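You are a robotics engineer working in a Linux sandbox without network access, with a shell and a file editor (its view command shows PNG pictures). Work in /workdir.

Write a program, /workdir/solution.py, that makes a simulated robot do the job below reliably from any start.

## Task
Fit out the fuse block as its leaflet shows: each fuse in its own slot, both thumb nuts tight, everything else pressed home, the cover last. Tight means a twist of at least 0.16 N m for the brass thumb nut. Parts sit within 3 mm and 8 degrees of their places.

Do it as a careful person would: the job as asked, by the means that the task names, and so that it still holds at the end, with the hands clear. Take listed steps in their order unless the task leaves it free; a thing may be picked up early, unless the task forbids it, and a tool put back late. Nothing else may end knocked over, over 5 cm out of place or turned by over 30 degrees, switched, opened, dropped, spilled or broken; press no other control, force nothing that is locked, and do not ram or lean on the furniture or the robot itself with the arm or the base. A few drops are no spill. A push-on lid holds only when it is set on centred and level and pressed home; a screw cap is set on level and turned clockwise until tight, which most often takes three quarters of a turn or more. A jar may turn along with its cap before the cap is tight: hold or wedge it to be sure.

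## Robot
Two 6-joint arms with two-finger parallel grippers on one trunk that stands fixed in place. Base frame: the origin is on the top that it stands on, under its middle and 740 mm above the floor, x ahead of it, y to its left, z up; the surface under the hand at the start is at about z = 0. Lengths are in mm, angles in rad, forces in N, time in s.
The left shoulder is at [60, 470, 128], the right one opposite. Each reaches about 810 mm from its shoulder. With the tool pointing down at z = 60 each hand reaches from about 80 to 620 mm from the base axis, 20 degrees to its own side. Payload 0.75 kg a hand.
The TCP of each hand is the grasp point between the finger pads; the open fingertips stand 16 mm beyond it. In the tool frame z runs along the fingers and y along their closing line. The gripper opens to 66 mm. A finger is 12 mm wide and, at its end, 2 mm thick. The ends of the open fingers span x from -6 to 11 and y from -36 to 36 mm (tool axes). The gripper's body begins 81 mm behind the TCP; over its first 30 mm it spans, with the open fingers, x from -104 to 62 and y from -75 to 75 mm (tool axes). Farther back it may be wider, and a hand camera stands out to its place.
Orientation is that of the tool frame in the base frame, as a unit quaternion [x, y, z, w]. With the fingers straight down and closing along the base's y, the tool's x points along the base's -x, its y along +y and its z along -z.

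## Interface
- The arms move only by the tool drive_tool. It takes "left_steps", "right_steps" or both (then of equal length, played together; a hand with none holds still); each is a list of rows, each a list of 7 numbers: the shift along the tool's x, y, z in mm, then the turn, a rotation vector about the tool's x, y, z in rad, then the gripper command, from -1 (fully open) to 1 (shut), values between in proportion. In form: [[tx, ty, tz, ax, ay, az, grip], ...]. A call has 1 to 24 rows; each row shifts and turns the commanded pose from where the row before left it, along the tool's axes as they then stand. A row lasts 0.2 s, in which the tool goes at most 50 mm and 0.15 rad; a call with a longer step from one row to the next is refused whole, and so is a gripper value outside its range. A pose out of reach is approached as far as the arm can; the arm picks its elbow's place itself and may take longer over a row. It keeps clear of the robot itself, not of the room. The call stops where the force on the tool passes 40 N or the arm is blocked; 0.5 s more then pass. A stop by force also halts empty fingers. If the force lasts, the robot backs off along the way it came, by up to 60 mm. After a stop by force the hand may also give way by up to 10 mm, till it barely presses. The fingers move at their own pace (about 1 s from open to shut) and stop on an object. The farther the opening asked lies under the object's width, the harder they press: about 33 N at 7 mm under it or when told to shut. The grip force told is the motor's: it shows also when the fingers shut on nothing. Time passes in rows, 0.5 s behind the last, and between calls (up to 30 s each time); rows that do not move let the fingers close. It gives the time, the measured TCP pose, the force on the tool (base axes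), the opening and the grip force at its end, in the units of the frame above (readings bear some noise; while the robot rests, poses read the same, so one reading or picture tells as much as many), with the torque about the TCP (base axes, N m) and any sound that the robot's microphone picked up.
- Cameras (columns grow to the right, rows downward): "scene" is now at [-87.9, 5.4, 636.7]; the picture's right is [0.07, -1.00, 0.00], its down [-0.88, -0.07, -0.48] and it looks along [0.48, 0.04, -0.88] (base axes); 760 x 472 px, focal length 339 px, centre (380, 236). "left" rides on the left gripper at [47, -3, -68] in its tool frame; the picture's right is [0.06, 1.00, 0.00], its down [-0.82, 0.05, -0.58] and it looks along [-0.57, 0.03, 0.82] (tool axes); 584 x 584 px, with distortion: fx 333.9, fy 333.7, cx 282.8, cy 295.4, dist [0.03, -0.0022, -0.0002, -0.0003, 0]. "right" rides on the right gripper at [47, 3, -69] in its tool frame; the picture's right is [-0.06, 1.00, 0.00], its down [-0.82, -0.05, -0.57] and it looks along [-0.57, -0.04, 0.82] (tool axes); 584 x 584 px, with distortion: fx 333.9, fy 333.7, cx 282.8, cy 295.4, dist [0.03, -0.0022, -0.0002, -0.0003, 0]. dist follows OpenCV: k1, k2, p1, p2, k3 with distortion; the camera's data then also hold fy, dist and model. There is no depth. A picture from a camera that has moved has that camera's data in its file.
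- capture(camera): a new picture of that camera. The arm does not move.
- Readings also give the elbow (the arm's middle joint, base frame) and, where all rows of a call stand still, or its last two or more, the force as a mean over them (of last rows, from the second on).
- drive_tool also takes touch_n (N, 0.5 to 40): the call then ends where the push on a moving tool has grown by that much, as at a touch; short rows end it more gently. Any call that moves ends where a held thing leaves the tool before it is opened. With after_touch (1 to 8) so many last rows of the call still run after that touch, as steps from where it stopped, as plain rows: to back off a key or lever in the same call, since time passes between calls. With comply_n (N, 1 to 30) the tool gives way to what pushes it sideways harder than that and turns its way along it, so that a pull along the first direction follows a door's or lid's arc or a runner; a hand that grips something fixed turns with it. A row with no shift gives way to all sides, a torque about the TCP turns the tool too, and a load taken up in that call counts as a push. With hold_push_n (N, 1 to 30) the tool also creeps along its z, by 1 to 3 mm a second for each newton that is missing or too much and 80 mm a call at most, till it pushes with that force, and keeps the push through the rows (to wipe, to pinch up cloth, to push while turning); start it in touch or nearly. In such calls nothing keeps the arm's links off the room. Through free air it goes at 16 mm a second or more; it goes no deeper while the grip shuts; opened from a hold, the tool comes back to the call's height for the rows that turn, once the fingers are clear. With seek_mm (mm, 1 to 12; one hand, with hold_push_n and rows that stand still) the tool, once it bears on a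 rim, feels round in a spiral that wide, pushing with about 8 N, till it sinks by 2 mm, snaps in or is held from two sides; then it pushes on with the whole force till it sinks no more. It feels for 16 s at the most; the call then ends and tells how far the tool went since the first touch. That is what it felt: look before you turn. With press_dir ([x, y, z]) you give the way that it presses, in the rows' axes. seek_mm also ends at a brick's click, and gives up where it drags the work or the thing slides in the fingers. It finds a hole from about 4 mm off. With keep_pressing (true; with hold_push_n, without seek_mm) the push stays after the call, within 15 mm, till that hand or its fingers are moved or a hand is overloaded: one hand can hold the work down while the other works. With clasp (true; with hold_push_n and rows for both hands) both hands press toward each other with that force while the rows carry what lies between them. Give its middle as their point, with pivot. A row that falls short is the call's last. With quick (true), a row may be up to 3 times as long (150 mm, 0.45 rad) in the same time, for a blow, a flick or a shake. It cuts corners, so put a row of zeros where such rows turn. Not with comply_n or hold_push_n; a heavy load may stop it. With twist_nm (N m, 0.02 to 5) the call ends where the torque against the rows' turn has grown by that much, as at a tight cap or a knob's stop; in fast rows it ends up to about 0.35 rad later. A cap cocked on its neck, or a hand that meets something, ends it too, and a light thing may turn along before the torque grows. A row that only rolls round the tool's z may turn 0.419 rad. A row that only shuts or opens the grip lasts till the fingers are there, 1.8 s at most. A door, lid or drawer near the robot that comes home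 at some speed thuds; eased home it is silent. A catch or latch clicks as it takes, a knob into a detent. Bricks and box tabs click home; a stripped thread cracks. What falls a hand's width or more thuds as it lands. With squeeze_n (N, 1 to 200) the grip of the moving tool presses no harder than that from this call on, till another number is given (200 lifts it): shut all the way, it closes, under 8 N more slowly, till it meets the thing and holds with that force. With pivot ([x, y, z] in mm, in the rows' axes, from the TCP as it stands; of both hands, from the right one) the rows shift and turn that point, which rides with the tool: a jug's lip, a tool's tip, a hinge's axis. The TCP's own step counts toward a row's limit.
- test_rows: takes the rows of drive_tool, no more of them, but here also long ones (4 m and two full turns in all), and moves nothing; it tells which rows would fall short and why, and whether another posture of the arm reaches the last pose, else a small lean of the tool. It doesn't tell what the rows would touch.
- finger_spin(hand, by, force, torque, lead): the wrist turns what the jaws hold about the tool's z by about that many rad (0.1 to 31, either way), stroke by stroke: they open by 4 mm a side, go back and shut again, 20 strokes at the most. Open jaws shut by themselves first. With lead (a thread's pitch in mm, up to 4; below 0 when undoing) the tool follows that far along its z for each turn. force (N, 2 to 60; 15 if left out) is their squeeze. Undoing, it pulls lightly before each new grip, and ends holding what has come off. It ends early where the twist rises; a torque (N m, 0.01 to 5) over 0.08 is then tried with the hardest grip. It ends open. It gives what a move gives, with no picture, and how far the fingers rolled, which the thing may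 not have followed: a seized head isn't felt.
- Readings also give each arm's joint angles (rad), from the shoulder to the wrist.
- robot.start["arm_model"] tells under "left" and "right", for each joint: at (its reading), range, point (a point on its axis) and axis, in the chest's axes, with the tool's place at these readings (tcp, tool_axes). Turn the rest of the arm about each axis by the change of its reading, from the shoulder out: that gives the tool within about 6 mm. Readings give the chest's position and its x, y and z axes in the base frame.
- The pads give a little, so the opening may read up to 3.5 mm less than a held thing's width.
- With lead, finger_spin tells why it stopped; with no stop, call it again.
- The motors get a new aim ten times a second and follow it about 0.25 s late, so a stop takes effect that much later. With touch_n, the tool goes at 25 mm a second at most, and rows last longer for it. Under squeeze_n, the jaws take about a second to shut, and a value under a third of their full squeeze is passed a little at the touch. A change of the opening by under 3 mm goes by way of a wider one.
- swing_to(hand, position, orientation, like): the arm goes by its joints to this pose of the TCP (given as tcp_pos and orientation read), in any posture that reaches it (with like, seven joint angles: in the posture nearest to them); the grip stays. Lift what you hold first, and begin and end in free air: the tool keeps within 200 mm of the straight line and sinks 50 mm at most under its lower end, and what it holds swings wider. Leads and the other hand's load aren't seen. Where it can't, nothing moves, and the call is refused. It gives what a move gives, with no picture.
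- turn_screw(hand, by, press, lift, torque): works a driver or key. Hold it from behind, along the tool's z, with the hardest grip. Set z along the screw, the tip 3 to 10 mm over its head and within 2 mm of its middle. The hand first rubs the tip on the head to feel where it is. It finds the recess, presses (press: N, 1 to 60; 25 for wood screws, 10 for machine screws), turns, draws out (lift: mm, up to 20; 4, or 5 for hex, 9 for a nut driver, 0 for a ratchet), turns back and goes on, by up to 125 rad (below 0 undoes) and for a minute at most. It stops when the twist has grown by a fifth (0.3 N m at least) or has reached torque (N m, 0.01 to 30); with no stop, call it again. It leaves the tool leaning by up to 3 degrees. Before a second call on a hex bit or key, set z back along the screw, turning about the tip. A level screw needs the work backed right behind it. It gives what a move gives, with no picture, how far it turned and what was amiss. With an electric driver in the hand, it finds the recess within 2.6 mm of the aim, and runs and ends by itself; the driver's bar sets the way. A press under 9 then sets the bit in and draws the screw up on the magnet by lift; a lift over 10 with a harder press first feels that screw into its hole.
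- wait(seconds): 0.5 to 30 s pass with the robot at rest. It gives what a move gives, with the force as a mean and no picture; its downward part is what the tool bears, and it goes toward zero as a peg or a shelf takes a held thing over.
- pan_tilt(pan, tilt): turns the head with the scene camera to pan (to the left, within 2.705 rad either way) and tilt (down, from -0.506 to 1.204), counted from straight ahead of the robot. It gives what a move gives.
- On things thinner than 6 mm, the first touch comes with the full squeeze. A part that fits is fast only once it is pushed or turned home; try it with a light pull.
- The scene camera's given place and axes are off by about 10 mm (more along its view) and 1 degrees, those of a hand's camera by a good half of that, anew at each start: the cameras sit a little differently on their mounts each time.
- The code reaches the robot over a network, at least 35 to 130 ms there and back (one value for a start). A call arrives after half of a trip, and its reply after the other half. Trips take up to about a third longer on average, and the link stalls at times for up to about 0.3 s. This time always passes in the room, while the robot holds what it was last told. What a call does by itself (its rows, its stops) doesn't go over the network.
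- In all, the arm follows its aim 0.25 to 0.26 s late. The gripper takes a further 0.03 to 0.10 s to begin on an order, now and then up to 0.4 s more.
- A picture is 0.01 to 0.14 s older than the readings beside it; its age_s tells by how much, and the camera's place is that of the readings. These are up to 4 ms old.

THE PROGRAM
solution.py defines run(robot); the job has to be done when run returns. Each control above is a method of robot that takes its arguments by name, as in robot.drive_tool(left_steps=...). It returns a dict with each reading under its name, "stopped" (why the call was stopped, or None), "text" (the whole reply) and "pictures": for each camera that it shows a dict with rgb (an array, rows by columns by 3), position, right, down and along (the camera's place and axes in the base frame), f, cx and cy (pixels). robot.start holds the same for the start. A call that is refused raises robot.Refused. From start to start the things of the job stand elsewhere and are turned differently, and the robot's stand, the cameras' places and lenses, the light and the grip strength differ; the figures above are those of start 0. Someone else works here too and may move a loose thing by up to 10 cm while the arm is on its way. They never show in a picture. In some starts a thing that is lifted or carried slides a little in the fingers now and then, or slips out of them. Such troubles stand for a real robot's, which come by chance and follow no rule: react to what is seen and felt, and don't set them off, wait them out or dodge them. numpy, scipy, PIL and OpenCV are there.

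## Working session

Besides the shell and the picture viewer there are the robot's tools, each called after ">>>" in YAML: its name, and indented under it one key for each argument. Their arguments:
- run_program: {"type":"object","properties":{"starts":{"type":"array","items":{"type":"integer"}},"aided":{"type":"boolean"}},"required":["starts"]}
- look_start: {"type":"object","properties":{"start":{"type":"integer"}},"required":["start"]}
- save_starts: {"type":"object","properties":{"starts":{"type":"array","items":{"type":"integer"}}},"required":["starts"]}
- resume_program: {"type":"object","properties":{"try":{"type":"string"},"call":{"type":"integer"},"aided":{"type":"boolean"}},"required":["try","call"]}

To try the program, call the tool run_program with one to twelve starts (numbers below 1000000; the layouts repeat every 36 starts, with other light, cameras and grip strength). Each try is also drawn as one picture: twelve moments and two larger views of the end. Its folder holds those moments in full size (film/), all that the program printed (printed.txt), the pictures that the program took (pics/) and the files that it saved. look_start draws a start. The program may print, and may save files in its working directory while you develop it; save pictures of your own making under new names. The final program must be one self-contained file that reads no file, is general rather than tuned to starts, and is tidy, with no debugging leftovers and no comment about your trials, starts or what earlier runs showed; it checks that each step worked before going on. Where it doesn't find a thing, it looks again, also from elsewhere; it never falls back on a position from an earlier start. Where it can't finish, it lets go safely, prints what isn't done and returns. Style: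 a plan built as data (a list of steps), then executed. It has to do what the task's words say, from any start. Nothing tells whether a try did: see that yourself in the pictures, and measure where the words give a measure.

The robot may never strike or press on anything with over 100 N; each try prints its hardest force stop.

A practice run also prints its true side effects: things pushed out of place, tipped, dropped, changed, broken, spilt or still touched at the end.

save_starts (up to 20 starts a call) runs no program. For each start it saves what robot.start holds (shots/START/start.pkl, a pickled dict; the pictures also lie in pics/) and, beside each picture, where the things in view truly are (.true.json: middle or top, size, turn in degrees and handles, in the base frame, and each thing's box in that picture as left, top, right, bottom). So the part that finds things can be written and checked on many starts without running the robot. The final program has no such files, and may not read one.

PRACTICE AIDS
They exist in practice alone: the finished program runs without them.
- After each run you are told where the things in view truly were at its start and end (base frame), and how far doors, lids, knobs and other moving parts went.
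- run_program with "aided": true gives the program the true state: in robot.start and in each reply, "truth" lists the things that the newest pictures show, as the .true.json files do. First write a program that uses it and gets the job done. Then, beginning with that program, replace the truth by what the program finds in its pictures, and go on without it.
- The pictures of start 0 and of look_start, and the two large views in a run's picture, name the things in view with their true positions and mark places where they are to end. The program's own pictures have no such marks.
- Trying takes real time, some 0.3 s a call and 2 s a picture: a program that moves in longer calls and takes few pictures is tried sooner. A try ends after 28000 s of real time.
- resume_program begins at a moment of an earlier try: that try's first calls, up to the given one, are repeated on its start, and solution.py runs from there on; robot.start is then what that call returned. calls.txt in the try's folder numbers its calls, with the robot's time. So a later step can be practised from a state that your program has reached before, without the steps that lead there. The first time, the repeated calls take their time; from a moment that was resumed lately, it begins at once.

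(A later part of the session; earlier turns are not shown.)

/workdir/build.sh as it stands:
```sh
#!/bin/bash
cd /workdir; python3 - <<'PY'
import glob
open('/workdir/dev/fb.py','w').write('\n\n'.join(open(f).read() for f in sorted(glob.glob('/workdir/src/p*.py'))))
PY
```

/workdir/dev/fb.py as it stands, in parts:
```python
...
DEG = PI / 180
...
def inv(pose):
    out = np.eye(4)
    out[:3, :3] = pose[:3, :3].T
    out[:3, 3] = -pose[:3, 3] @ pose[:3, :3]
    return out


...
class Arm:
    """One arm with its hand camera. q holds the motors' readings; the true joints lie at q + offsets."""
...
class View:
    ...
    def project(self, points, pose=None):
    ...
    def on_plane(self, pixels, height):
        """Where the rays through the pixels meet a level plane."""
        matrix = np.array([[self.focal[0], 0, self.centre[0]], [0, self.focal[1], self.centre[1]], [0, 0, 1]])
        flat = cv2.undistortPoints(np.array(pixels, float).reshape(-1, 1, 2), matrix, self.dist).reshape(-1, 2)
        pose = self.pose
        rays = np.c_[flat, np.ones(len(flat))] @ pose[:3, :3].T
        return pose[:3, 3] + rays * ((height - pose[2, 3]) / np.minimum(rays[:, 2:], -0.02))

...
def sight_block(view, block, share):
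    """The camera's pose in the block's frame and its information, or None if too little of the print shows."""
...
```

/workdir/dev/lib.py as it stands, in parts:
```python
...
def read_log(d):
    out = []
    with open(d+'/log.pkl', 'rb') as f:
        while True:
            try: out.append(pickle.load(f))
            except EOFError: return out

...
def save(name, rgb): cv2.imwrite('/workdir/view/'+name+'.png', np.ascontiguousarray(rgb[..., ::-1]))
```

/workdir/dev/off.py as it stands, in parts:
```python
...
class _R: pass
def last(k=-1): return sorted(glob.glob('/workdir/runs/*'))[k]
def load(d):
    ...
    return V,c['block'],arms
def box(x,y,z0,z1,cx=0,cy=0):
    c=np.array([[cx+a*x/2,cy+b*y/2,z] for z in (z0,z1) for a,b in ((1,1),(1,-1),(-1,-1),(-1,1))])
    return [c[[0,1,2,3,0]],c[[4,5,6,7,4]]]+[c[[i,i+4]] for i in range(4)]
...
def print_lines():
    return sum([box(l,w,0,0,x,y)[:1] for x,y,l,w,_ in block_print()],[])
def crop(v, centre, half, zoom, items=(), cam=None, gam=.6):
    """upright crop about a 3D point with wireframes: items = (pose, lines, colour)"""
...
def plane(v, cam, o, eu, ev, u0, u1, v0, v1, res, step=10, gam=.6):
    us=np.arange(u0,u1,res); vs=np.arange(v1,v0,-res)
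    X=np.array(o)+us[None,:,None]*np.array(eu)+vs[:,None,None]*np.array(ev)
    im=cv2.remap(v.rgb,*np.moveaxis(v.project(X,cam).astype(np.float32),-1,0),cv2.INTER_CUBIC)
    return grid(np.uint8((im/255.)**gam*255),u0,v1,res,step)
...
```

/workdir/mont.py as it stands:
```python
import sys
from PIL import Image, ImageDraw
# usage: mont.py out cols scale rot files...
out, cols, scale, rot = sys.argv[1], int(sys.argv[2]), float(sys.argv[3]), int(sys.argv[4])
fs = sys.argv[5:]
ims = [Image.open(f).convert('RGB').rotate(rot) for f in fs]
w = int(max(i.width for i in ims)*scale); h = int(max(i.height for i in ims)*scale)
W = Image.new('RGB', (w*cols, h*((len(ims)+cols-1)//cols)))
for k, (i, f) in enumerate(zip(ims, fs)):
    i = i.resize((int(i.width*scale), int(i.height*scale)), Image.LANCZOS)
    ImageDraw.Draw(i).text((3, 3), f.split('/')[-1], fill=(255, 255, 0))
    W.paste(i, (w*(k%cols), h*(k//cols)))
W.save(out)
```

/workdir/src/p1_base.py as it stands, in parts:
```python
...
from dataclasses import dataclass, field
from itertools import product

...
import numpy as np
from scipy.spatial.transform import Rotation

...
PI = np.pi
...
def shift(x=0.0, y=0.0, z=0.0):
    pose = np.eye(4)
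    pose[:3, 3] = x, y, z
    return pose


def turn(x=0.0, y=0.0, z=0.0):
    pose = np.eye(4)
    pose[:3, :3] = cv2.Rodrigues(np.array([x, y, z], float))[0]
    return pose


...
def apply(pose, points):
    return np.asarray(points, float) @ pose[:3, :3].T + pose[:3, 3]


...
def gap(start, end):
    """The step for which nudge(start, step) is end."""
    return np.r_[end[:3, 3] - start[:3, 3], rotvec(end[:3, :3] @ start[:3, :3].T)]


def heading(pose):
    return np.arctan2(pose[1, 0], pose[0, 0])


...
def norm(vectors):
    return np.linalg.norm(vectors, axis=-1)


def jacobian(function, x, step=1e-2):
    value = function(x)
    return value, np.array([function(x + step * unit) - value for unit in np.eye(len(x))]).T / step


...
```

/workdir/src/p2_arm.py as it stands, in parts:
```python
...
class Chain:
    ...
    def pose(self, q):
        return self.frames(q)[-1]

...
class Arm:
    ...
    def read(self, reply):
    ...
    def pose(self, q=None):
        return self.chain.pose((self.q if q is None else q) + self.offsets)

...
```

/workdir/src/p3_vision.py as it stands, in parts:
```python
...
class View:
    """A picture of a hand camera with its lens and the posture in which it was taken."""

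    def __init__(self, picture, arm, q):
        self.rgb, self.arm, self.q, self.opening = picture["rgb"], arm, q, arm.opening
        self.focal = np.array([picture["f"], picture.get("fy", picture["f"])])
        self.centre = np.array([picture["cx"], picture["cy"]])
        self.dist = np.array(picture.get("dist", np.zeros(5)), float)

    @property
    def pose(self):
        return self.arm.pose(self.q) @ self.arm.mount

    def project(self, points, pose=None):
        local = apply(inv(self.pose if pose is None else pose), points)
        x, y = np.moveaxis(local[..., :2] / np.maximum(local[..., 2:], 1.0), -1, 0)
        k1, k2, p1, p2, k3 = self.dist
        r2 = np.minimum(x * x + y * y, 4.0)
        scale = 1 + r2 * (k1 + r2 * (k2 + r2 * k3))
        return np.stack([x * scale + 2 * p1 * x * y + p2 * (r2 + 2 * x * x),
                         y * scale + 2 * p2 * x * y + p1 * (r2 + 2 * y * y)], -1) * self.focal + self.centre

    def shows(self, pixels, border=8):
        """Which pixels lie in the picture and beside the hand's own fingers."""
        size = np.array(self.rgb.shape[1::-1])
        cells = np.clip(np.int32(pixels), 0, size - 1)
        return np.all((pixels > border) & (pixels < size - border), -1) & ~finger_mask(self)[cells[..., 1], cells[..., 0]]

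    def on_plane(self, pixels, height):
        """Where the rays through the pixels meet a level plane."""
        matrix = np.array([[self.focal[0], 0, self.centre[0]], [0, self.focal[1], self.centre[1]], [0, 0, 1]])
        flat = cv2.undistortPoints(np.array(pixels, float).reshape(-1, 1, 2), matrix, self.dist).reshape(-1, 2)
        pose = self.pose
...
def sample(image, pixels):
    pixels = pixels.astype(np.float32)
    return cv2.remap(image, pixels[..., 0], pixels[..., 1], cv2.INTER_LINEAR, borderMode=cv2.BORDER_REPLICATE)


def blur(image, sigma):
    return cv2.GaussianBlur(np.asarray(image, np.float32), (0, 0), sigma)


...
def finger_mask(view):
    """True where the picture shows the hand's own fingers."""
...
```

```bash
cd /workdir; d=$(ls -d runs/* | tail -1); sed 's/  */ /g' $d/out.txt | tr '\n' ';'; python3 - <<E
import cv2,numpy as np
d='$d'
names='strip0 strip1 strip2 strip3 nut0 nut1 nut2 boot0 boot1 boot2 fuse0 fuse1 fuse2 fuse3 flasher0 flasher1'.split()
ims=[]
for n in names:
    im=cv2.imread(f'{d}/{n}.png')
    if im is None: im=np.zeros((584,584,3),np.uint8)
    h=120 if 'strip' in n else 60
    im=cv2.resize(im[288-h:288+h,301-h:301+h],(380,380),interpolation=cv2.INTER_CUBIC); im=np.uint8((im/255.)**.75*255); cv2.putText(im,n,(3,14),0,.5,(0,255,255)); ims.append(im)
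cv2.imwrite('view/a.png',np.vstack([np.hstack(ims[i:i+4]) for i in range(0,16,4)]))
E
```

```text
unreachable;block [238.32 5.63 0.16];pic strip0 25;pic strip1 29;unreach strip 2;pic strip3 33;pic nut0 37;pic nut1 41;unreach nut 2;pic boot0 45;pic boot1 49;unreach boot 2;unreach cover 0;pic cover1 53;pic cover2 57;pic cover3 61;pic stud0 65;pic stud1 69;pic stud2 73;[ WARN:0@0.036] global loadsave.cpp:275 findDecoder imread_('runs/011_start0/strip2.png'): can't open/read file: check file path/integrity
[ WARN:0@0.066] global loadsave.cpp:275 findDecoder imread_('runs/011_start0/nut2.png'): can't open/read file: check file path/integrity
[ WARN:0@0.086] global loadsave.cpp:275 findDecoder imread_('runs/011_start0/boot2.png'): can't open/read file: check file path/integrity
[ WARN:0@0.090] global loadsave.cpp:275 findDecoder imread_('runs/011_start0/fuse0.png'): can't open/read file: check file path/integrity
[ WARN:0@0.095] global loadsave.cpp:275 findDecoder imread_('runs/011_start0/fuse1.png'): can't open/read file: check file path/integrity
[ WARN:0@0.099] global loadsave.cpp:275 findDecoder imread_('runs/011_start0/fuse2.png'): can't open/read file: check file path/integrity
[ WARN:0@0.103] global loadsave.cpp:275 findDecoder imread_('runs/011_start0/fuse3.png'): can't open/read file: check file path/integrity
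[ WARN:0@0.107] global loadsave.cpp:275 findDecoder imread_('runs/011_start0/flasher0.png'): can't open/read file: check file path/integrity
[ WARN:0@0.112] global loadsave.cpp:275 findDecoder imread_('runs/011_start0/flasher1.png'): can't open/read file: check file path/integrity
```

View /workdir/view/a.png

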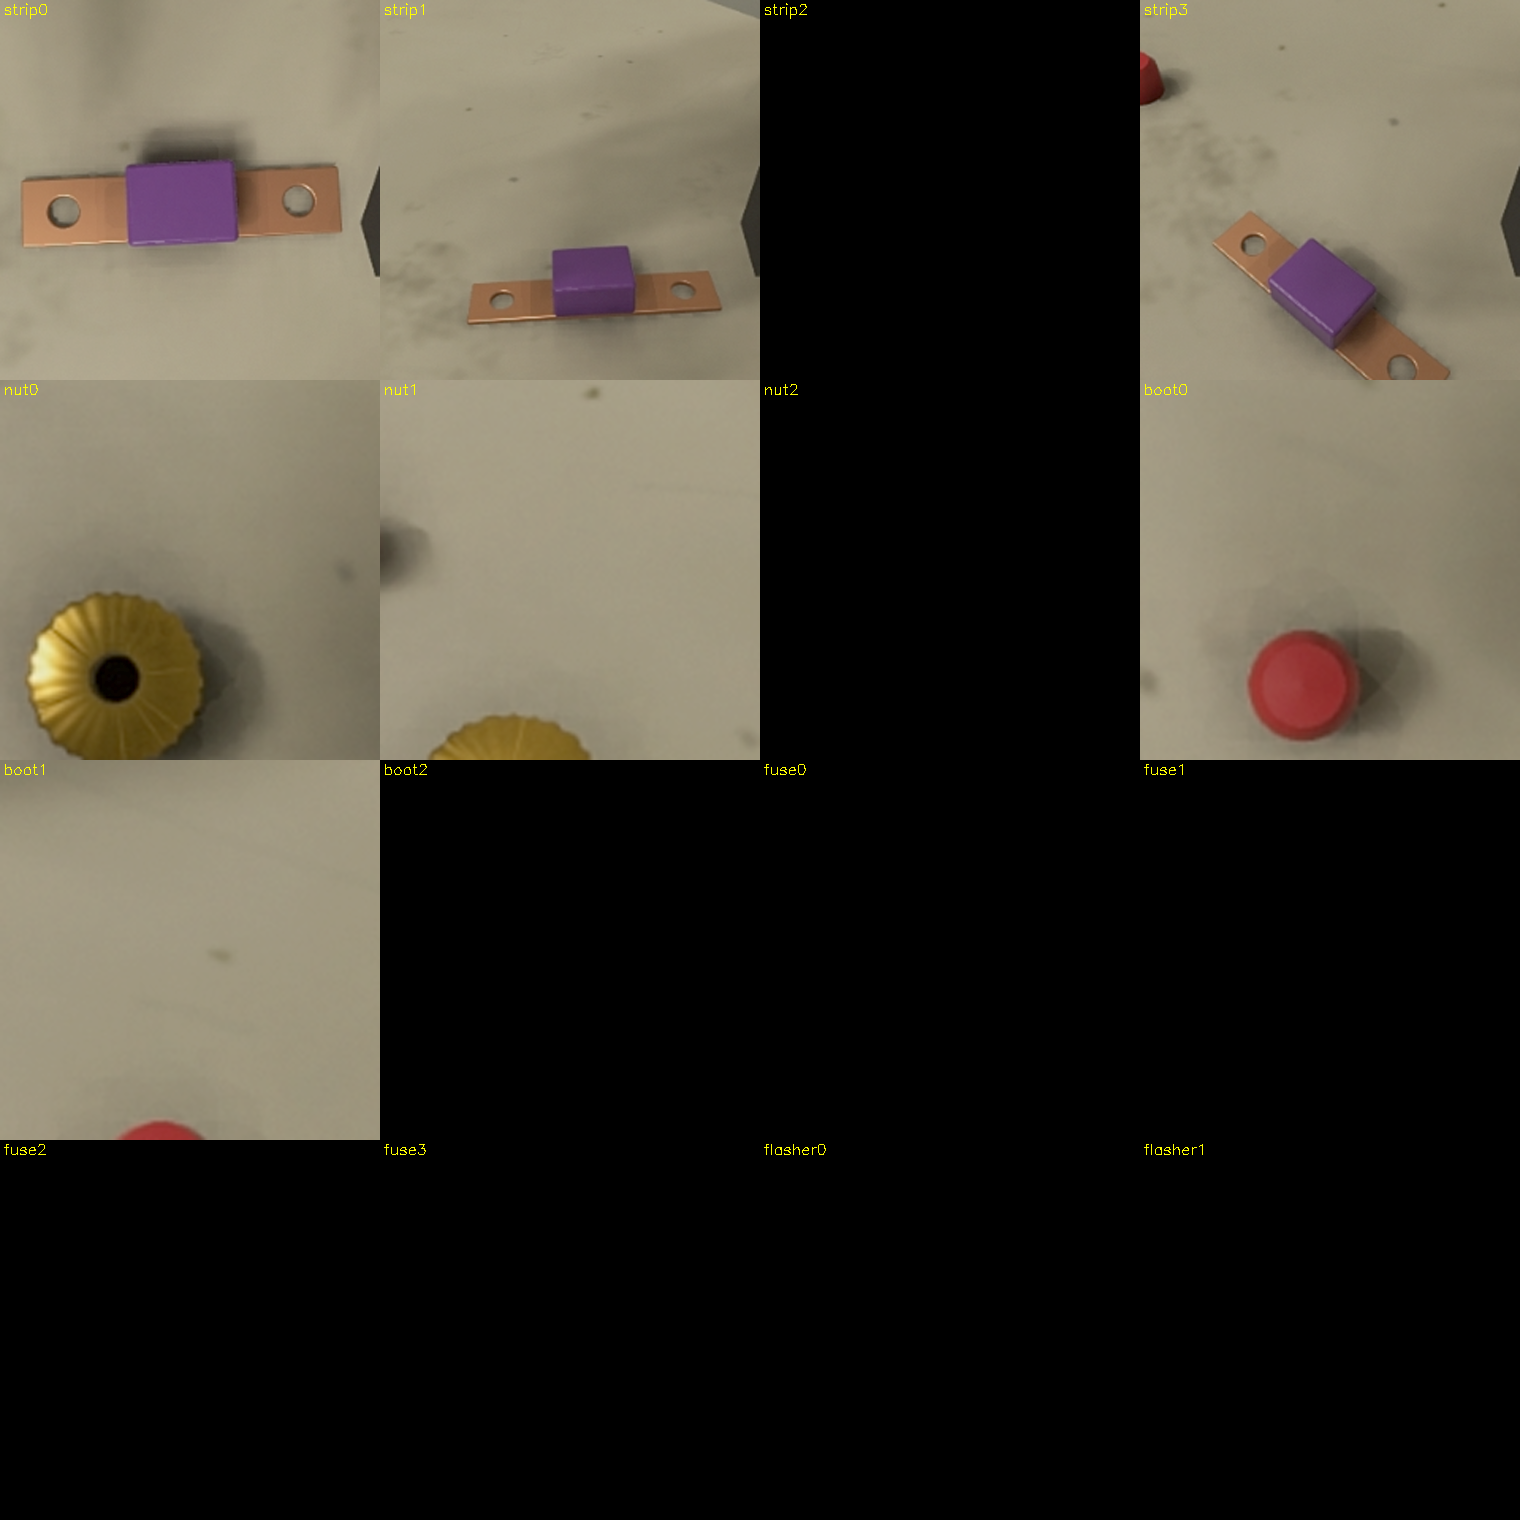

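```bash
cd /workdir/dev; python3 -c "
from off import *
V,B,arms=load(last())
for n,t in ((25,[220,-387,7]),(29,[220,-387,7]),(33,[220,-387,7]),(37,[197,-244,7]),(41,[197,-244,7])):
    v=V[n]; print(n,v.tools['right'][:3,3],v.pose[:3,3],v.pose[:3,2],v.project(np.array(t,float)))
print(arms['right'].mount, arms['right'].offsets, arms['left'].offsets)
"; cd ..;  d=$(ls -d runs/* | tail -1); python3 mont.py view/a.png 4 0.68 0 $d/{nut1,boot1,cover1,cover2,cover3,stud0,stud1,stud2}.png
```

```text
25 [ 220.22 -384.26   52.06] [ 211.33 -382.9   125.83] [ 0.08 -0.06 -0.99] [288.08 289.  ]
29 [ 174.82 -355.83   79.2 ] [ 117.31 -333.48  120.61] [ 0.74 -0.34 -0.57] [268.17 239.99]
33 [ 202.76 -390.03   79.97] [ 161.48 -406.87  139.43] [ 0.56  0.17 -0.81] [286.38 231.33]
37 [ 203.23 -239.07   77.86] [ 199.54 -247.64  151.59] [ 0.08  0.07 -0.99] [302.72 262.88]
41 [ 190.43 -258.97   73.52] [ 166.81 -302.5   128.93] [ 0.36  0.55 -0.76] [298.66 220.94]
[[ -0.05  -0.82  -0.57  43.48]
 [  1.    -0.04  -0.02  -2.01]
 [ -0.01  -0.57   0.82 -60.24]
 [  0.     0.     0.     1.  ]] [ 0.01  0.    0.   -0.01  0.01  0.04] [ 0.01  0.01  0.   -0.04  0.03 -0.04]
```

View /workdir/view/a.png

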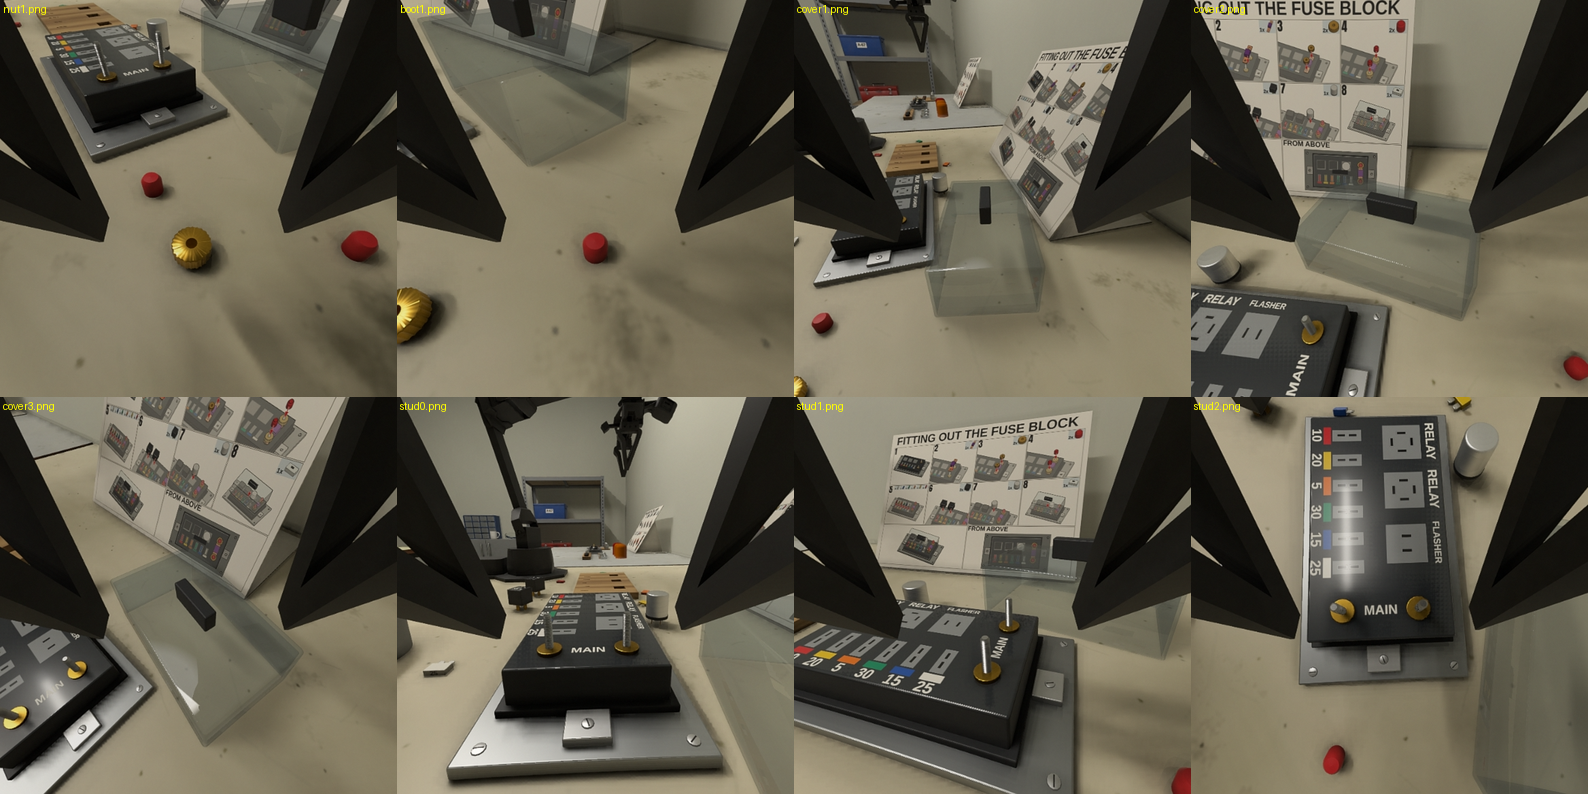

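```bash
cd /workdir/dev; python3 -c "
from off import *
L=lib.read_log(last())
for n,name,kw,r in L[22:42]:
    if name=='drive_tool': print(n,len(kw['right_steps']),r['clock'],r['right_tcp_pos'],r['right_joint angles'],r['stopped'],[l for l in r['text'].split('\n') if not l.startswith(('left_','right_','clock','chest','head'))][1:])
"
```

```text
22 14 45.4 [332.5, -419.1, 279.1] [0.176, -0.265, 0.0, 1.682, 0.012, 1.714, 0.138] None []
23 5 47.2 [223.6, -384.5, 140.2] [0.168, -0.272, 0.0, 2.246, 0.29, 1.583, 0.489] None []
24 5 48.8 [225.1, -383.1, 52.1] [0.168, -0.086, 0.0, 2.407, 0.312, 1.244, 0.407] None []
26 3 50.1 [216.2, -383.6, 155.1] [0.168, -0.311, 0.0, 2.231, 0.3, 1.642, 0.52] None []
27 8 52.4 [169.8, -360.5, 138.6] [1.211, -0.712, 0.0, 2.506, -0.335, 1.363, 1.677] None []
28 5 53.6 [174.8, -352.7, 79.4] [1.215, -0.583, 0.0, 2.653, -0.386, 1.093, 1.792] None ["right joints allow a turn about the tool's z of: [1.222, -2.269]"]
30 3 54.9 [175.6, -357.7, 180.6] [1.206, -0.714, 0.0, 2.368, -0.347, 1.499, 1.627] None []
31 7 56.9 [200.9, -390.3, 165.7] [0.511, -0.675, 0.0, 2.36, 0.002, 1.433, 0.145] None []
32 5 58.5 [206.0, -387.5, 81.2] [0.511, -0.559, 0.0, 2.588, 0.002, 1.075, 0.138] None []
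34 3 59.9 [200.9, -392.2, 183.3] [0.503, -0.684, 0.0, 2.306, 0.002, 1.497, 0.131] None []
35 6 61.7 [200.3, -242.9, 163.0] [1.019, 0.045, 0.0, 1.815, -0.002, 1.772, -0.042] None []
36 5 63.3 [205.3, -236.0, 77.4] [1.019, 0.182, 0.0, 1.944, -0.005, 1.499, -0.045] None []
38 3 64.7 [202.4, -240.5, 177.1] [1.019, 0.056, 0.0, 1.759, -0.005, 1.834, -0.044] None []
39 5 66.3 [191.3, -257.4, 162.0] [1.014, -0.405, 0.0, 2.199, 0.003, 1.244, -0.056] None []
40 5 68.0 [193.0, -255.7, 75.1] [1.014, -0.283, 0.0, 2.414, 0.002, 0.888, -0.054] None []
```

```bash
cd /workdir/dev; python3 -c "
from off import *
import json
s=pickle.load(open('/workdir/shots/0/start.pkl','rb'))
print(s['arm_model']['left']['range'])
r=_R(); r.start=s
A={h:Arm(r,h) for h in ('left','right')}
rows=[]
for k in range(36):
    th={}
    for c in ('scene','left','right'):
        for t in json.load(open(f'/workdir/shots/{k}/pics/000_{c}.true.json'))['things']:
            th[(t['name'],tuple(t['centre']))]=t
    for t in th.values():
        if t['name'] in('fuse rest',) or 'leaflet' in t['name']: continue
        x,y,z=t['centre']; dl=np.hypot(x-60,y-470); dr=np.hypot(x-60,y+470)
        rows.append((k,t['name'],x,y,z,round(dl),round(dr),round(np.hypot(x,y))))
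    print(k,len(th),end='; ')
print()
print('near base',[r for r in rows if min(r[5],r[6])<175])
print('far',[r for r in rows if min(r[5],r[6])>560])
print('mast',[r for r in rows if r[7]<115])
print('right things far from right arm',sum(r[6]>580 for r in rows if r[1] in('main fuse strip','brass thumb nut','red stud boot','clear cover')))
print('left things far from left arm',sum(r[5]>580 for r in rows if r[1] not in('main fuse strip','brass thumb nut','red stud boot','clear cover')))
"
```

```text
[[-3.05433, 3.05433], [-1.81514, 1.22173], [0.0, 0.0], [0.03491, 3.10669], [-3.05433, 3.05433], [-1.8326, 2.19911], [-3.05433, 3.05433]]Traceback (most recent call last):
  File "<string>", line 6, in <module>
    r=_R(); r.start=s
      ^^
NameError: name '_R' is not defined
```

```bash
cd /workdir/dev; cat > layouts.py <<'E'
import json, numpy as np
def things(k):
    th={}
    for c in ('scene','left','right'):
        for t in json.load(open(f'/workdir/shots/{k%36}/pics/000_{c}.true.json'))['things']:
            th[(t['name'],tuple(t['centre']))]=t
    return list(th.values())
E
python3 -c "
from layouts import *
rows=[]
for k in range(36):
    th=things(k)
    for t in th:
        if t['name'] in('fuse rest',) or 'leaflet' in t['name']: continue
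        x,y,z=t['centre']; dl=np.hypot(x-60,y-470); dr=np.hypot(x-60,y+470)
        rows.append((k,t['name'],x,y,z,round(dl),round(dr),round(np.hypot(x,y))))
    print(k,len(th),end='; ')
print()
print('near base',[r for r in rows if min(r[5],r[6])<175])
print('far',[r for r in rows if min(r[5],r[6])>560])
print('mast',[r for r in rows if r[7]<115])
print('right things far from right arm',sum(r[6]>580 for r in rows if r[1] in('main fuse strip','brass thumb nut','red stud boot','clear cover')))
print('left things far from left arm',sum(r[5]>580 for r in rows if r[1] not in('main fuse strip','brass thumb nut','red stud boot','clear cover')))
for k in range(36):
  for t in things(k):
    if 'fuse' in t['name'] and t['size'][0]==6 and (t['tilt']!=90 or t['foot_top_z']!=[0,6]): print(k,t['name'],t['centre'],t['yaw'],t['tilt'],t['foot_top_z'])
    if t['size'][0]!=6 and (t['tilt']!=0 or t['foot_top_z'][0]!=0) and 'leaf' not in t['name']: print('  !',k,t)
" | tr -d "'" | sed 's/\.0//g'
```

```text
0 16; 1 16; 2 16; 3 16; 4 16; 5 16; 6 16; 7 16; 8 14; 9 15; 10 16; 11 16; 12 16; 13 16; 14 16; 15 16; 16 16; 17 16; 18 16; 19 15; 20 16; 21 16; 22 14; 23 16; 24 16; 25 16; 26 16; 27 16; 28 14; 29 16; 30 16; 31 16; 32 12; 33 16; 34 16; 35 16; 
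near base [(0, red fuse, 162, 361, 3, 149, 837, 396), (1, red stud boot, 136, -314, 7, 788, 174, 342), (2, silver flasher can, 142, 316, 22, 174, 790, 346), (3, blue fuse, 199, 543, 3, 157, 1022, 578), (5, yellow fuse, 197, 369, 3, 170, 850, 418), (5, red stud boot, 92, -351, 7, 822, 123, 363), (6, main fuse strip, 162, -355, 7, 831, 154, 390), (7, red fuse, 177, 427, 3, 125, 905, 462), (8, red fuse, 81, 338, 3, 134, 808, 348), (8, brass thumb nut, 175, -402, 7, 880, 134, 438), (8, brass thumb nut, 153, -353, 7, 828, 149, 385), (10, black relay, 179, 376, 18, 152, 854, 416), (11, brass thumb nut, 60, -323, 7, 793, 147, 329), (13, main fuse strip, 124, -345, 7, 818, 140, 367), (13, orange fuse, 101, 320, 3, 156, 791, 336), (15, red fuse, 176, 415, 3, 128, 893, 451), (16, red stud boot, 154, -351, 7, 826, 152, 383), (16, brass thumb nut, 58, -333, 7, 803, 137, 338), (16, red stud boot, 113, -335, 7, 807, 145, 354), (18, orange fuse, 180, 516, 3, 129, 993, 546), (26, silver flasher can, 195, 419, 22, 144, 899, 462), (29, brass thumb nut, 186, -350, 7, 830, 174, 396), (30, main fuse strip, 121, -324, 7, 796, 158, 346), (30, red fuse, 126, 370, 3, 120, 843, 391), (31, brass thumb nut, 128, -335, 7, 808, 151, 359), (33, white fuse, 196, 437, 3, 140, 917, 479), (34, black relay, 117, 327, 18, 154, 799, 347), (35, yellow fuse, 154, 359, 3, 145, 834, 391)]
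far [(1, main fuse strip, 468, -80, 7, 685, 564, 475), (1, blue fuse, 421, -13, 3, 603, 582, 421), (4, blue fuse, 476, 79, 3, 571, 689, 483), (4, black relay, 430, -31, 18, 623, 574, 431), (4, silver flasher can, 461, 33, 22, 593, 643, 462), (5, black relay, 437, 6, 18, 598, 607, 437), (6, silver flasher can, 476, 91, 22, 563, 698, 485), (9, black relay, 379, -4, 18, 571, 565, 379), (9, brass thumb nut, 461, -11, 7, 626, 609, 461), (10, yellow fuse, 424, 19, 3, 580, 610, 424), (10, silver flasher can, 486, 65, 22, 588, 684, 490), (11, white fuse, 391, -17, 3, 589, 561, 391), (12, brass thumb nut, 417, -37, 7, 620, 561, 419), (12, red stud boot, 597, -235, 7, 886, 586, 642), (13, brass thumb nut, 471, -5, 7, 628, 621, 471), (14, brass thumb nut, 401, -23, 7, 599, 562, 402), (15, orange fuse, 423, -24, 3, 613, 575, 424), (16, silver flasher can, 398, 4, 22, 576, 582, 398), (18, blue fuse, 418, 21, 3, 574, 608, 419), (18, brass thumb nut, 464, 22, 7, 603, 637, 465), (19, orange fuse, 460, 52, 3, 579, 658, 463), (19, blue fuse, 386, -4, 3, 575, 569, 386), (19, silver flasher can, 439, -15, 22, 616, 592, 439), (20, black relay, 446, 18, 18, 594, 622, 446), (20, brass thumb nut, 489, -52, 7, 676, 599, 492), (22, red stud boot, 563, -186, 7, 827, 578, 593), (23, clear cover, 627, -242, 48, 910, 611, 672), (24, yellow fuse, 388, 10, 3, 565, 581, 388), (25, black relay, 438, -29, 18, 626, 581, 439), (26, yellow fuse, 436, 22, 3, 585, 619, 437), (26, white fuse, 483, 34, 3, 607, 658, 484), (28, red stud boot, 444, -6, 7, 612, 602, 444), (29, orange fuse, 496, 93, 3, 576, 712, 505), (29, silver flasher can, 488, -55, 22, 677, 596, 491), (30, blue fuse, 479, 72, 3, 578, 685, 484), (30, black relay, 427, 20, 18, 581, 612, 427), (31, orange fuse, 463, -3, 3, 621, 617, 463), (31, black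 relay, 411, 18, 18, 572, 601, 411), (33, silver flasher can, 458, -67, 22, 668, 566, 463), (33, brass thumb nut, 452, -8, 7, 618, 606, 452)]
mast [(0, white fuse, 105, -23, 3, 495, 449, 107), (0, brass thumb nut, 63, -55, 7, 525, 415, 84), (6, brass thumb nut, 90, -64, 7, 535, 407, 110), (8, white fuse, 101, 24, 3, 448, 496, 104), (8, silver flasher can, 3, 114, 22, 361, 587, 114), (9, silver flasher can, 113, 16, 22, 457, 489, 114), (11, orange fuse, 106, -6, 3, 478, 466, 106), (25, blue fuse, 86, 49, 3, 422, 520, 99), (26, black relay, 88, -13, 18, 484, 458, 89), (33, red fuse, 60, 92, 3, 378, 562, 110), (34, red stud boot, 94, -21, 7, 492, 450, 96)]
right things far from right arm 10
left things far from left arm 36
0 blue fuse [213, 140, 8] -90 90 [0, 16]
5 green fuse [254, -162, 11] 78 90 [8, 14]
7 orange fuse [207, 21, 11] -92 90 [8, 14]
7 yellow fuse [339, 11, 10] -174 180 [0, 20]
13 white fuse [233, -73, 18] -168 0 [8, 28]
14 yellow fuse [207, 138, 10] -14 180 [0, 20]
16 white fuse [164, -192, 7] -1 89 [0, 14]
17 blue fuse [323, -64, 6] -169 113 [0, 13]
21 red fuse [209, 239, 8] -90 63 [-3, 20]
21 green fuse [165, 194, 7] 0 71 [-2, 15]
24 red fuse [168, -9, 7] -3 115 [0, 13]
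27 green fuse [361, 11, 18] 57 0 [8, 28]
30 white fuse [234, -23, 18] 178 15 [7, 28]
31 white fuse [265, 75, 11] -149 90 [8, 14]
34 yellow fuse [170, 91, 9] 0 90 [0, 18]
```

```bash
cd /workdir
cd dev; python3 -c "
from off import *
V,B,arms=load(last())
e=np.array([np.cos(66*DEG),np.sin(66*DEG),0]); f=np.array([np.cos(-24*DEG),np.sin(-24*DEG),0])
c=V[25].on_plane([[584-301-1,584-288-10]],2)[0]; print(c)
a=np.vstack([plane(V[25],None,(c[0],c[1],z),e,-f,-45,45,-15,15,.1,5) for z in (2,14)]+[plane(V[29],None,np.array([c[0],c[1],0])-f*8,e,(0,0,1),-45,45,-5,25,.1,5)])
cam=lambda n: sight_block(V[n],B,.3)
print([cam(n) is not None for n in (65,69,73)])
K=lambda n: cam(n)[0] if cam(n) else inv(B)@V[n].pose
b=np.vstack([plane(V[65],K(65),(0,-73,0),(1,0,0),(0,0,1),-45,45,-10,35,.15,5),plane(V[73],K(73),(0,0,0),(1,0,0),(0,1,0),-45,45,-100,-55,.15,5),plane(V[65],K(65),(0,-93,0),(1,0,0),(0,0,1),-15,75,-40,5,.15,5)])
lib.save('a',np.hstack([a,b]))
"
```

```text
[ 218.34 -388.68    2.  ]
[True, True, True]
```

View /workdir/view/a.png

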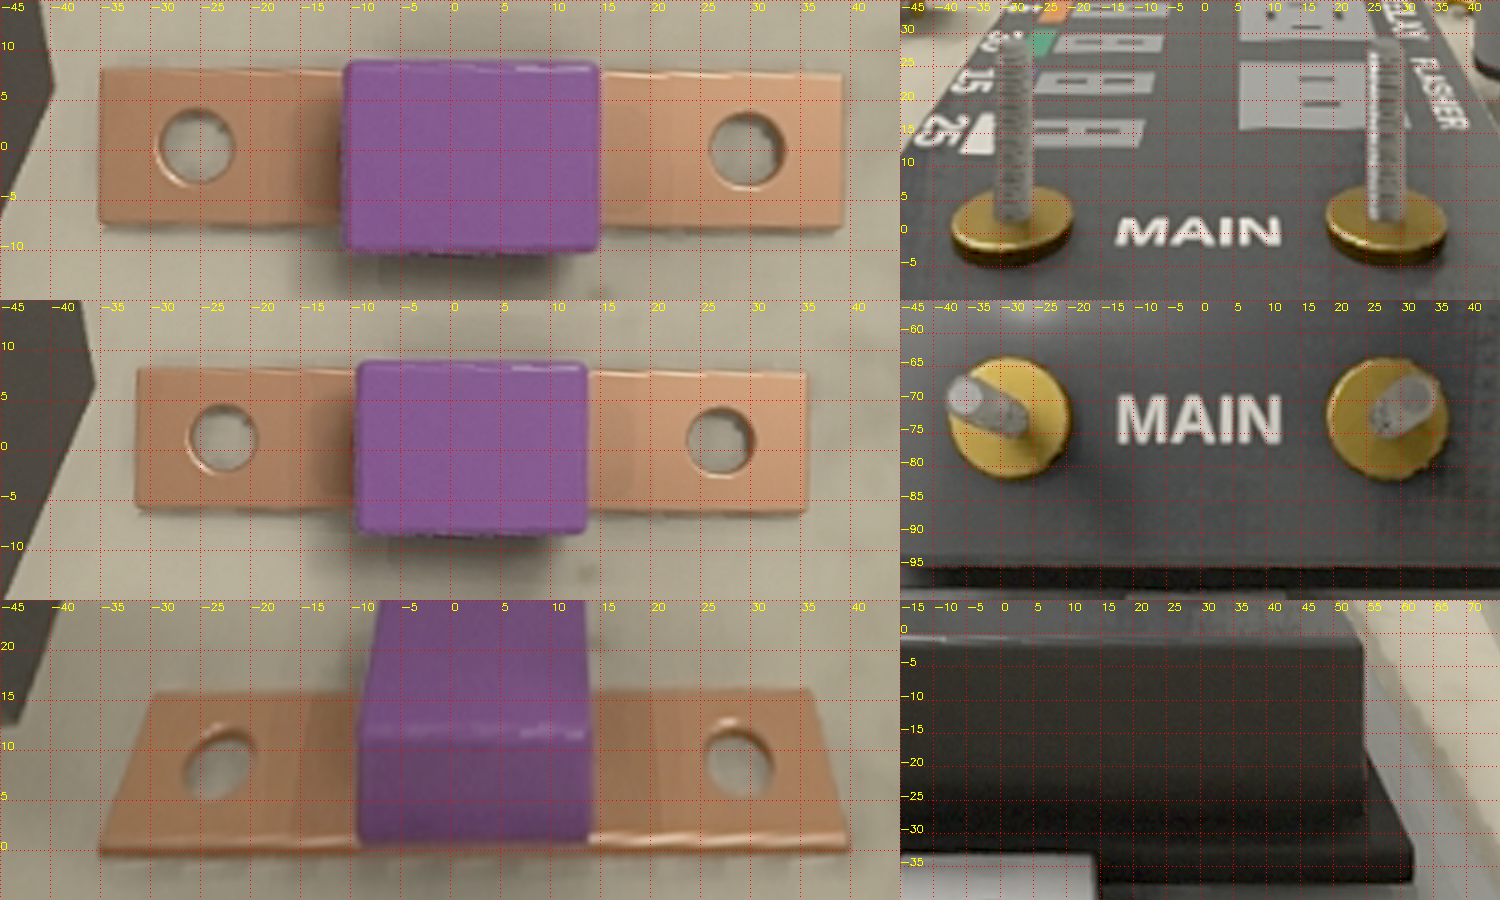

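```bash
cd /workdir; cat > src/p4_shapes.py <<'E'
# ---------------------------------------------------------------- shapes and their fit to pictures

class Solid:
    """A convex solid between two level outlines, with sample points along its edges."""

    def __init__(self, outline, low, high, taper=1.0, paint=None, at=np.eye(4)):
        count = len(outline)
        foot = apply(at, np.c_[outline, np.full(count, low)])
        top = apply(at, np.c_[np.array(outline) * taper, np.full(count, high)])
        self.corners, self.paint = np.vstack([foot, top]), paint
        sides = np.cross(np.roll(foot, -1, 0) - foot, top - foot)
        sides /= norm(sides)[:, None]
        up = at[:3, 2]
        self.normals = np.vstack([sides, up, -up])
        self.levels = np.max(self.corners @ self.normals.T, 0)
        samples = []
        for i in range(count):
            after = (i + 1) % count
            for start, end, face, soft in ((foot[i], foot[after], -up, 0), (top[i], top[after], up, 0),
                                           (foot[i], top[i], sides[i - 1], count > 4)):
                length = norm(end - start)
                pieces = int(round(length / max(1.5, length / 24)))
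                for share in (np.arange(pieces) + 0.5) / max(pieces, 1):
                    samples.append([*(start + share * (end - start)), *(end - start) / length, *sides[i], *face, soft])
        self.points, self.tangents, self.face_a, self.face_b, soft = np.split(np.array(samples), [3, 6, 9, 12], 1)
        self.soft = soft[:, 0] > 0

    def hides(self, points, eye):
        """Which points lie behind or inside the solid, as seen from the eye."""
        height = points @ self.normals.T - self.levels + 0.05
        rate = (eye - points) @ self.normals.T
        cross = -height / np.where(np.abs(rate) < 1e-9, 1e-9, rate)
        return np.max(np.where(rate < 0, cross, 0), 1) < np.min(np.where(rate >= 0, cross, 1), 1)


def box(length, width, low, high, **options):
    return Solid(np.array([[1, 1], [-1, 1], [-1, -1], [1, -1]]) * [length / 2, width / 2], low, high, **options)


def drum(radius, low, high, **options):
    angles = np.linspace(0, 2 * PI, max(12, int(3 * radius)), endpoint=False)
    return Solid(radius * np.c_[np.cos(angles), np.sin(angles)], low, high, **options)


def visible_edges(view, solids, pose, screens=()):
    """For each solid, the points of its edges that the view shows, their pixels and the outward normals there."""
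    eye = apply(inv(pose), view.pose[:3, 3])
    for solid in solids:
        front_a, front_b = (np.sum((eye - solid.points) * face, 1) > 0 for face in (solid.face_a, solid.face_b))
        rim = front_a ^ front_b
        keep = rim | (front_a & ~solid.soft)
        for other in solids:
            if other is not solid:
                keep &= ~other.hides(solid.points, eye)
        points = apply(pose, solid.points)
        for screen in screens:
            keep &= ~screen.hides(points, view.pose[:3, 3])
        pixels = view.project(points)
        keep &= view.shows(pixels)
        along = view.project(apply(pose, solid.points + 0.1 * solid.tangents)) - pixels
        across = along[:, ::-1] * [1, -1] / np.maximum(norm(along), 1e-9)[:, None]
        across *= np.sign(np.sum((pixels - view.project(apply(pose, solid.corners.mean(0)))) * across, 1))[:, None]
        if keep.any():
            yield solid, solid.points[keep], pixels[keep], across[keep], rim[keep], np.minimum(norm(along[keep]) * 10, 2)


def edge_profiles(view, solids, pose, reach, screens):
    """How much the picture looks like each edge point along its normal, and how a step of the pose moves it there."""
    steps = np.arange(-4 * reach - 4, 4 * reach + 5) / 4
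    profiles, slopes, weights = [], [], []
    for solid, points, pixels, across, rim, weight in visible_edges(view, solids, pose, screens):
        line = pixels[:, None] + across[:, None] * steps[None, :, None]
        tones = sample(view.tones, line)
        contrast = norm(tones[:, 8:] - tones[:, :-8])
        profile = contrast / (maximum_filter1d(contrast, 17, axis=1) + 0.12)
        if solid.paint:
            paint = sample(view.paint(solid.paint), line)
            fall = paint[:, :-8] - paint[:, 8:]
            profile = np.where(rim[:, None], 0.5 * profile + 0.9 * fall, 0.6 * profile * paint[:, 4:-4])
        profiles.append(profile)
        weights.append(weight)
        slopes.append(jacobian(lambda step: np.sum(view.project(apply(moved(pose, step), points)) * across, 1),
                               np.zeros(6), 1e-3)[1])
    return profiles, slopes, weights


def moved(pose, step):
    """The pose shifted and turned along its own axes."""
    return pose @ shift(*step[:3]) @ turn(*step[3:])


def fit(solids, views, pose, spread, screens=(), rounds=4):
    """Moves a shape, by about the spread along and about its own axes, to where its edges match the views best.

    Gives the pose and the match, which is near 1 for clear edges and near 0.3 or less for none.
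    """
    random = np.random.default_rng(0)
    spread = np.array(spread, float)
    total, width, match = np.zeros(6), spread, 0.0
    for _ in range(rounds):
        scale = max(view.focal[0] / norm(view.pose[:3, 3] - pose[:3, 3]) for view in views)
        size = max(norm(solid.corners).max() for solid in solids)
        reach = int(np.clip(2.5 * scale * (width[:3].max() + size * width[3:].max()), 3, 40))
        parts = [edge_profiles(view, solids, pose, reach, screens) for view in views]
        if not any(part[0] for part in parts):
            return pose, 0.0
        profiles, slopes, weights = (np.concatenate(sum((part[k] for part in parts), [])) for k in range(3))
        profiles = np.pad(profiles, ((0, 0), (1, 2)))
        rows = np.arange(len(profiles))[:, None]
        best, span = np.zeros(6), width
        for _ in range(6):
            steps = best + np.vstack([np.zeros(6), random.normal(size=(150, 6))]) * span
            places = np.clip(4 * (slopes @ steps.T + reach) + 1, 0, profiles.shape[1] - 2)
            cells = np.int32(places)
            values = profiles[rows, cells] * (cells + 1 - places) + profiles[rows, cells + 1] * (places - cells)
            matches = weights @ values / (weights.sum() + 10)
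            order = np.argsort(0.004 * np.sum(((total + steps) / np.maximum(spread, 1e-9)) ** 2, 1) - matches)
            best, match = steps[order[0]], matches[order[0]]
            span = 0.3 * span + 0.6 * steps[order[:12]].std(0)
        pose, total, width = moved(pose, best), total + best, 0.4 * width
    return pose, match
E
python3 - <<'E'
s=open('/workdir/src/p1_base.py').read()
s=s.replace("from scipy.spatial.transform","from scipy.ndimage import maximum_filter1d\nfrom scipy.spatial.transform")
s=s.replace("from itertools import product","from functools import cached_property\nfrom itertools import product")
open('/workdir/src/p1_base.py','w').write(s)
s=open('/workdir/src/p3_vision.py').read()
s=s.replace('''    @property
    def pose(self):
        return self.arm.pose(self.q) @ self.arm.mount
''','''    @property
    def pose(self):
        return self.hand @ self.arm.mount

    @property
    def hand(self):
        return self.arm.pose(self.q)

    @cached_property
    def fingers(self):
        return finger_mask(self)

    @cached_property
    def tones(self):
        return np.log(blur(self.rgb, 0.6) + 25)
''')
s=s.replace("~finger_mask(self)[cells","~self.fingers[cells")
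open('/workdir/src/p3_vision.py','w').write(s)
E
./build.sh
sed -i 's/^def box(/def wbox(/; s/\[box(l,w/[wbox(l,w/' dev/off.py
cat >> dev/off.py <<'E'
def show(v, solids, pose, half=60, zoom=4, gam=.7, text='', centre=None, screens=()):
    c3=apply(pose,np.mean([s.corners.mean(0) for s in solids],0)) if centre is None else centre
    im=crop(v,c3,half,zoom,gam=gam); c=v.project(c3); n=im.shape[0]
    for s,pts,pix,ac,rim,w in visible_edges(v,solids,pose,screens):
        for p,r in zip(n/2+zoom*(c-pix),rim): cv2.circle(im,tuple(np.int32(p*8)),8,(0,255,0) if r else (0,255,255),-1,cv2.LINE_AA,3)
    cv2.putText(im,text,(2,12),0,.42,(255,255,0)); return im
def tile(ims,cols,name='a'):
    h=max(i.shape[0] for i in ims); w=max(i.shape[1] for i in ims)
    out=np.zeros((h*((len(ims)+cols-1)//cols),w*cols,3),np.uint8)
    for k,i in enumerate(ims): out[k//cols*h:k//cols*h+i.shape[0],k%cols*w:k%cols*w+i.shape[1]]=i
    lib.save(name,out)
E
cd dev; python3 -c "
from off import *
import time
V,B,arms=load('/workdir/runs/010_start0')
rel=[box(28,28,11.5,36.5)]
ims=[]
t=time.time()
p,m=fit(rel,[V[25]],shift(128,239,0)@turn(z=149*DEG),[5,5,0,0,0,.1]); print(p[:3,3],heading(p)/DEG,m,time.time()-t)
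ims.append(show(V[25],rel,p,50,4))
p,m=fit(rel,[V[25],V[34]],p,[2,2,2,0,0,.05]); print(p[:3,3],heading(p)/DEG,m)
ims.append(show(V[25],rel,p,50,4)); ims.append(show(V[34],rel,p,100,2))
H=inv(V[34].hand)@p; print(H)
for n in (46,):
    p,m=fit(rel,[V[n],V[47]],V[n].hand@H,[1,1,1,.03,.03,.03]); print(gap(H,inv(V[n].hand)@p),m); ims.append(show(V[n],rel,p,100,2)); ims.append(show(V[47],rel,p,50,4))
tile(ims,3)
"
```

```text
[125.57 237.36   0.  ] 149.7565224945035 0.4857629120155006 0.026150941848754883
[129.74 234.82  -2.26] 151.15733668676458 0.4336860076770063
[[ 1.   -0.04  0.   -0.65]
 [-0.04 -1.   -0.   -2.72]
 [ 0.    0.   -1.   38.48]
 [ 0.    0.    0.    1.  ]]
[-0.65  1.44  2.01  0.03 -0.01 -0.  ] 0.430860100588448
```

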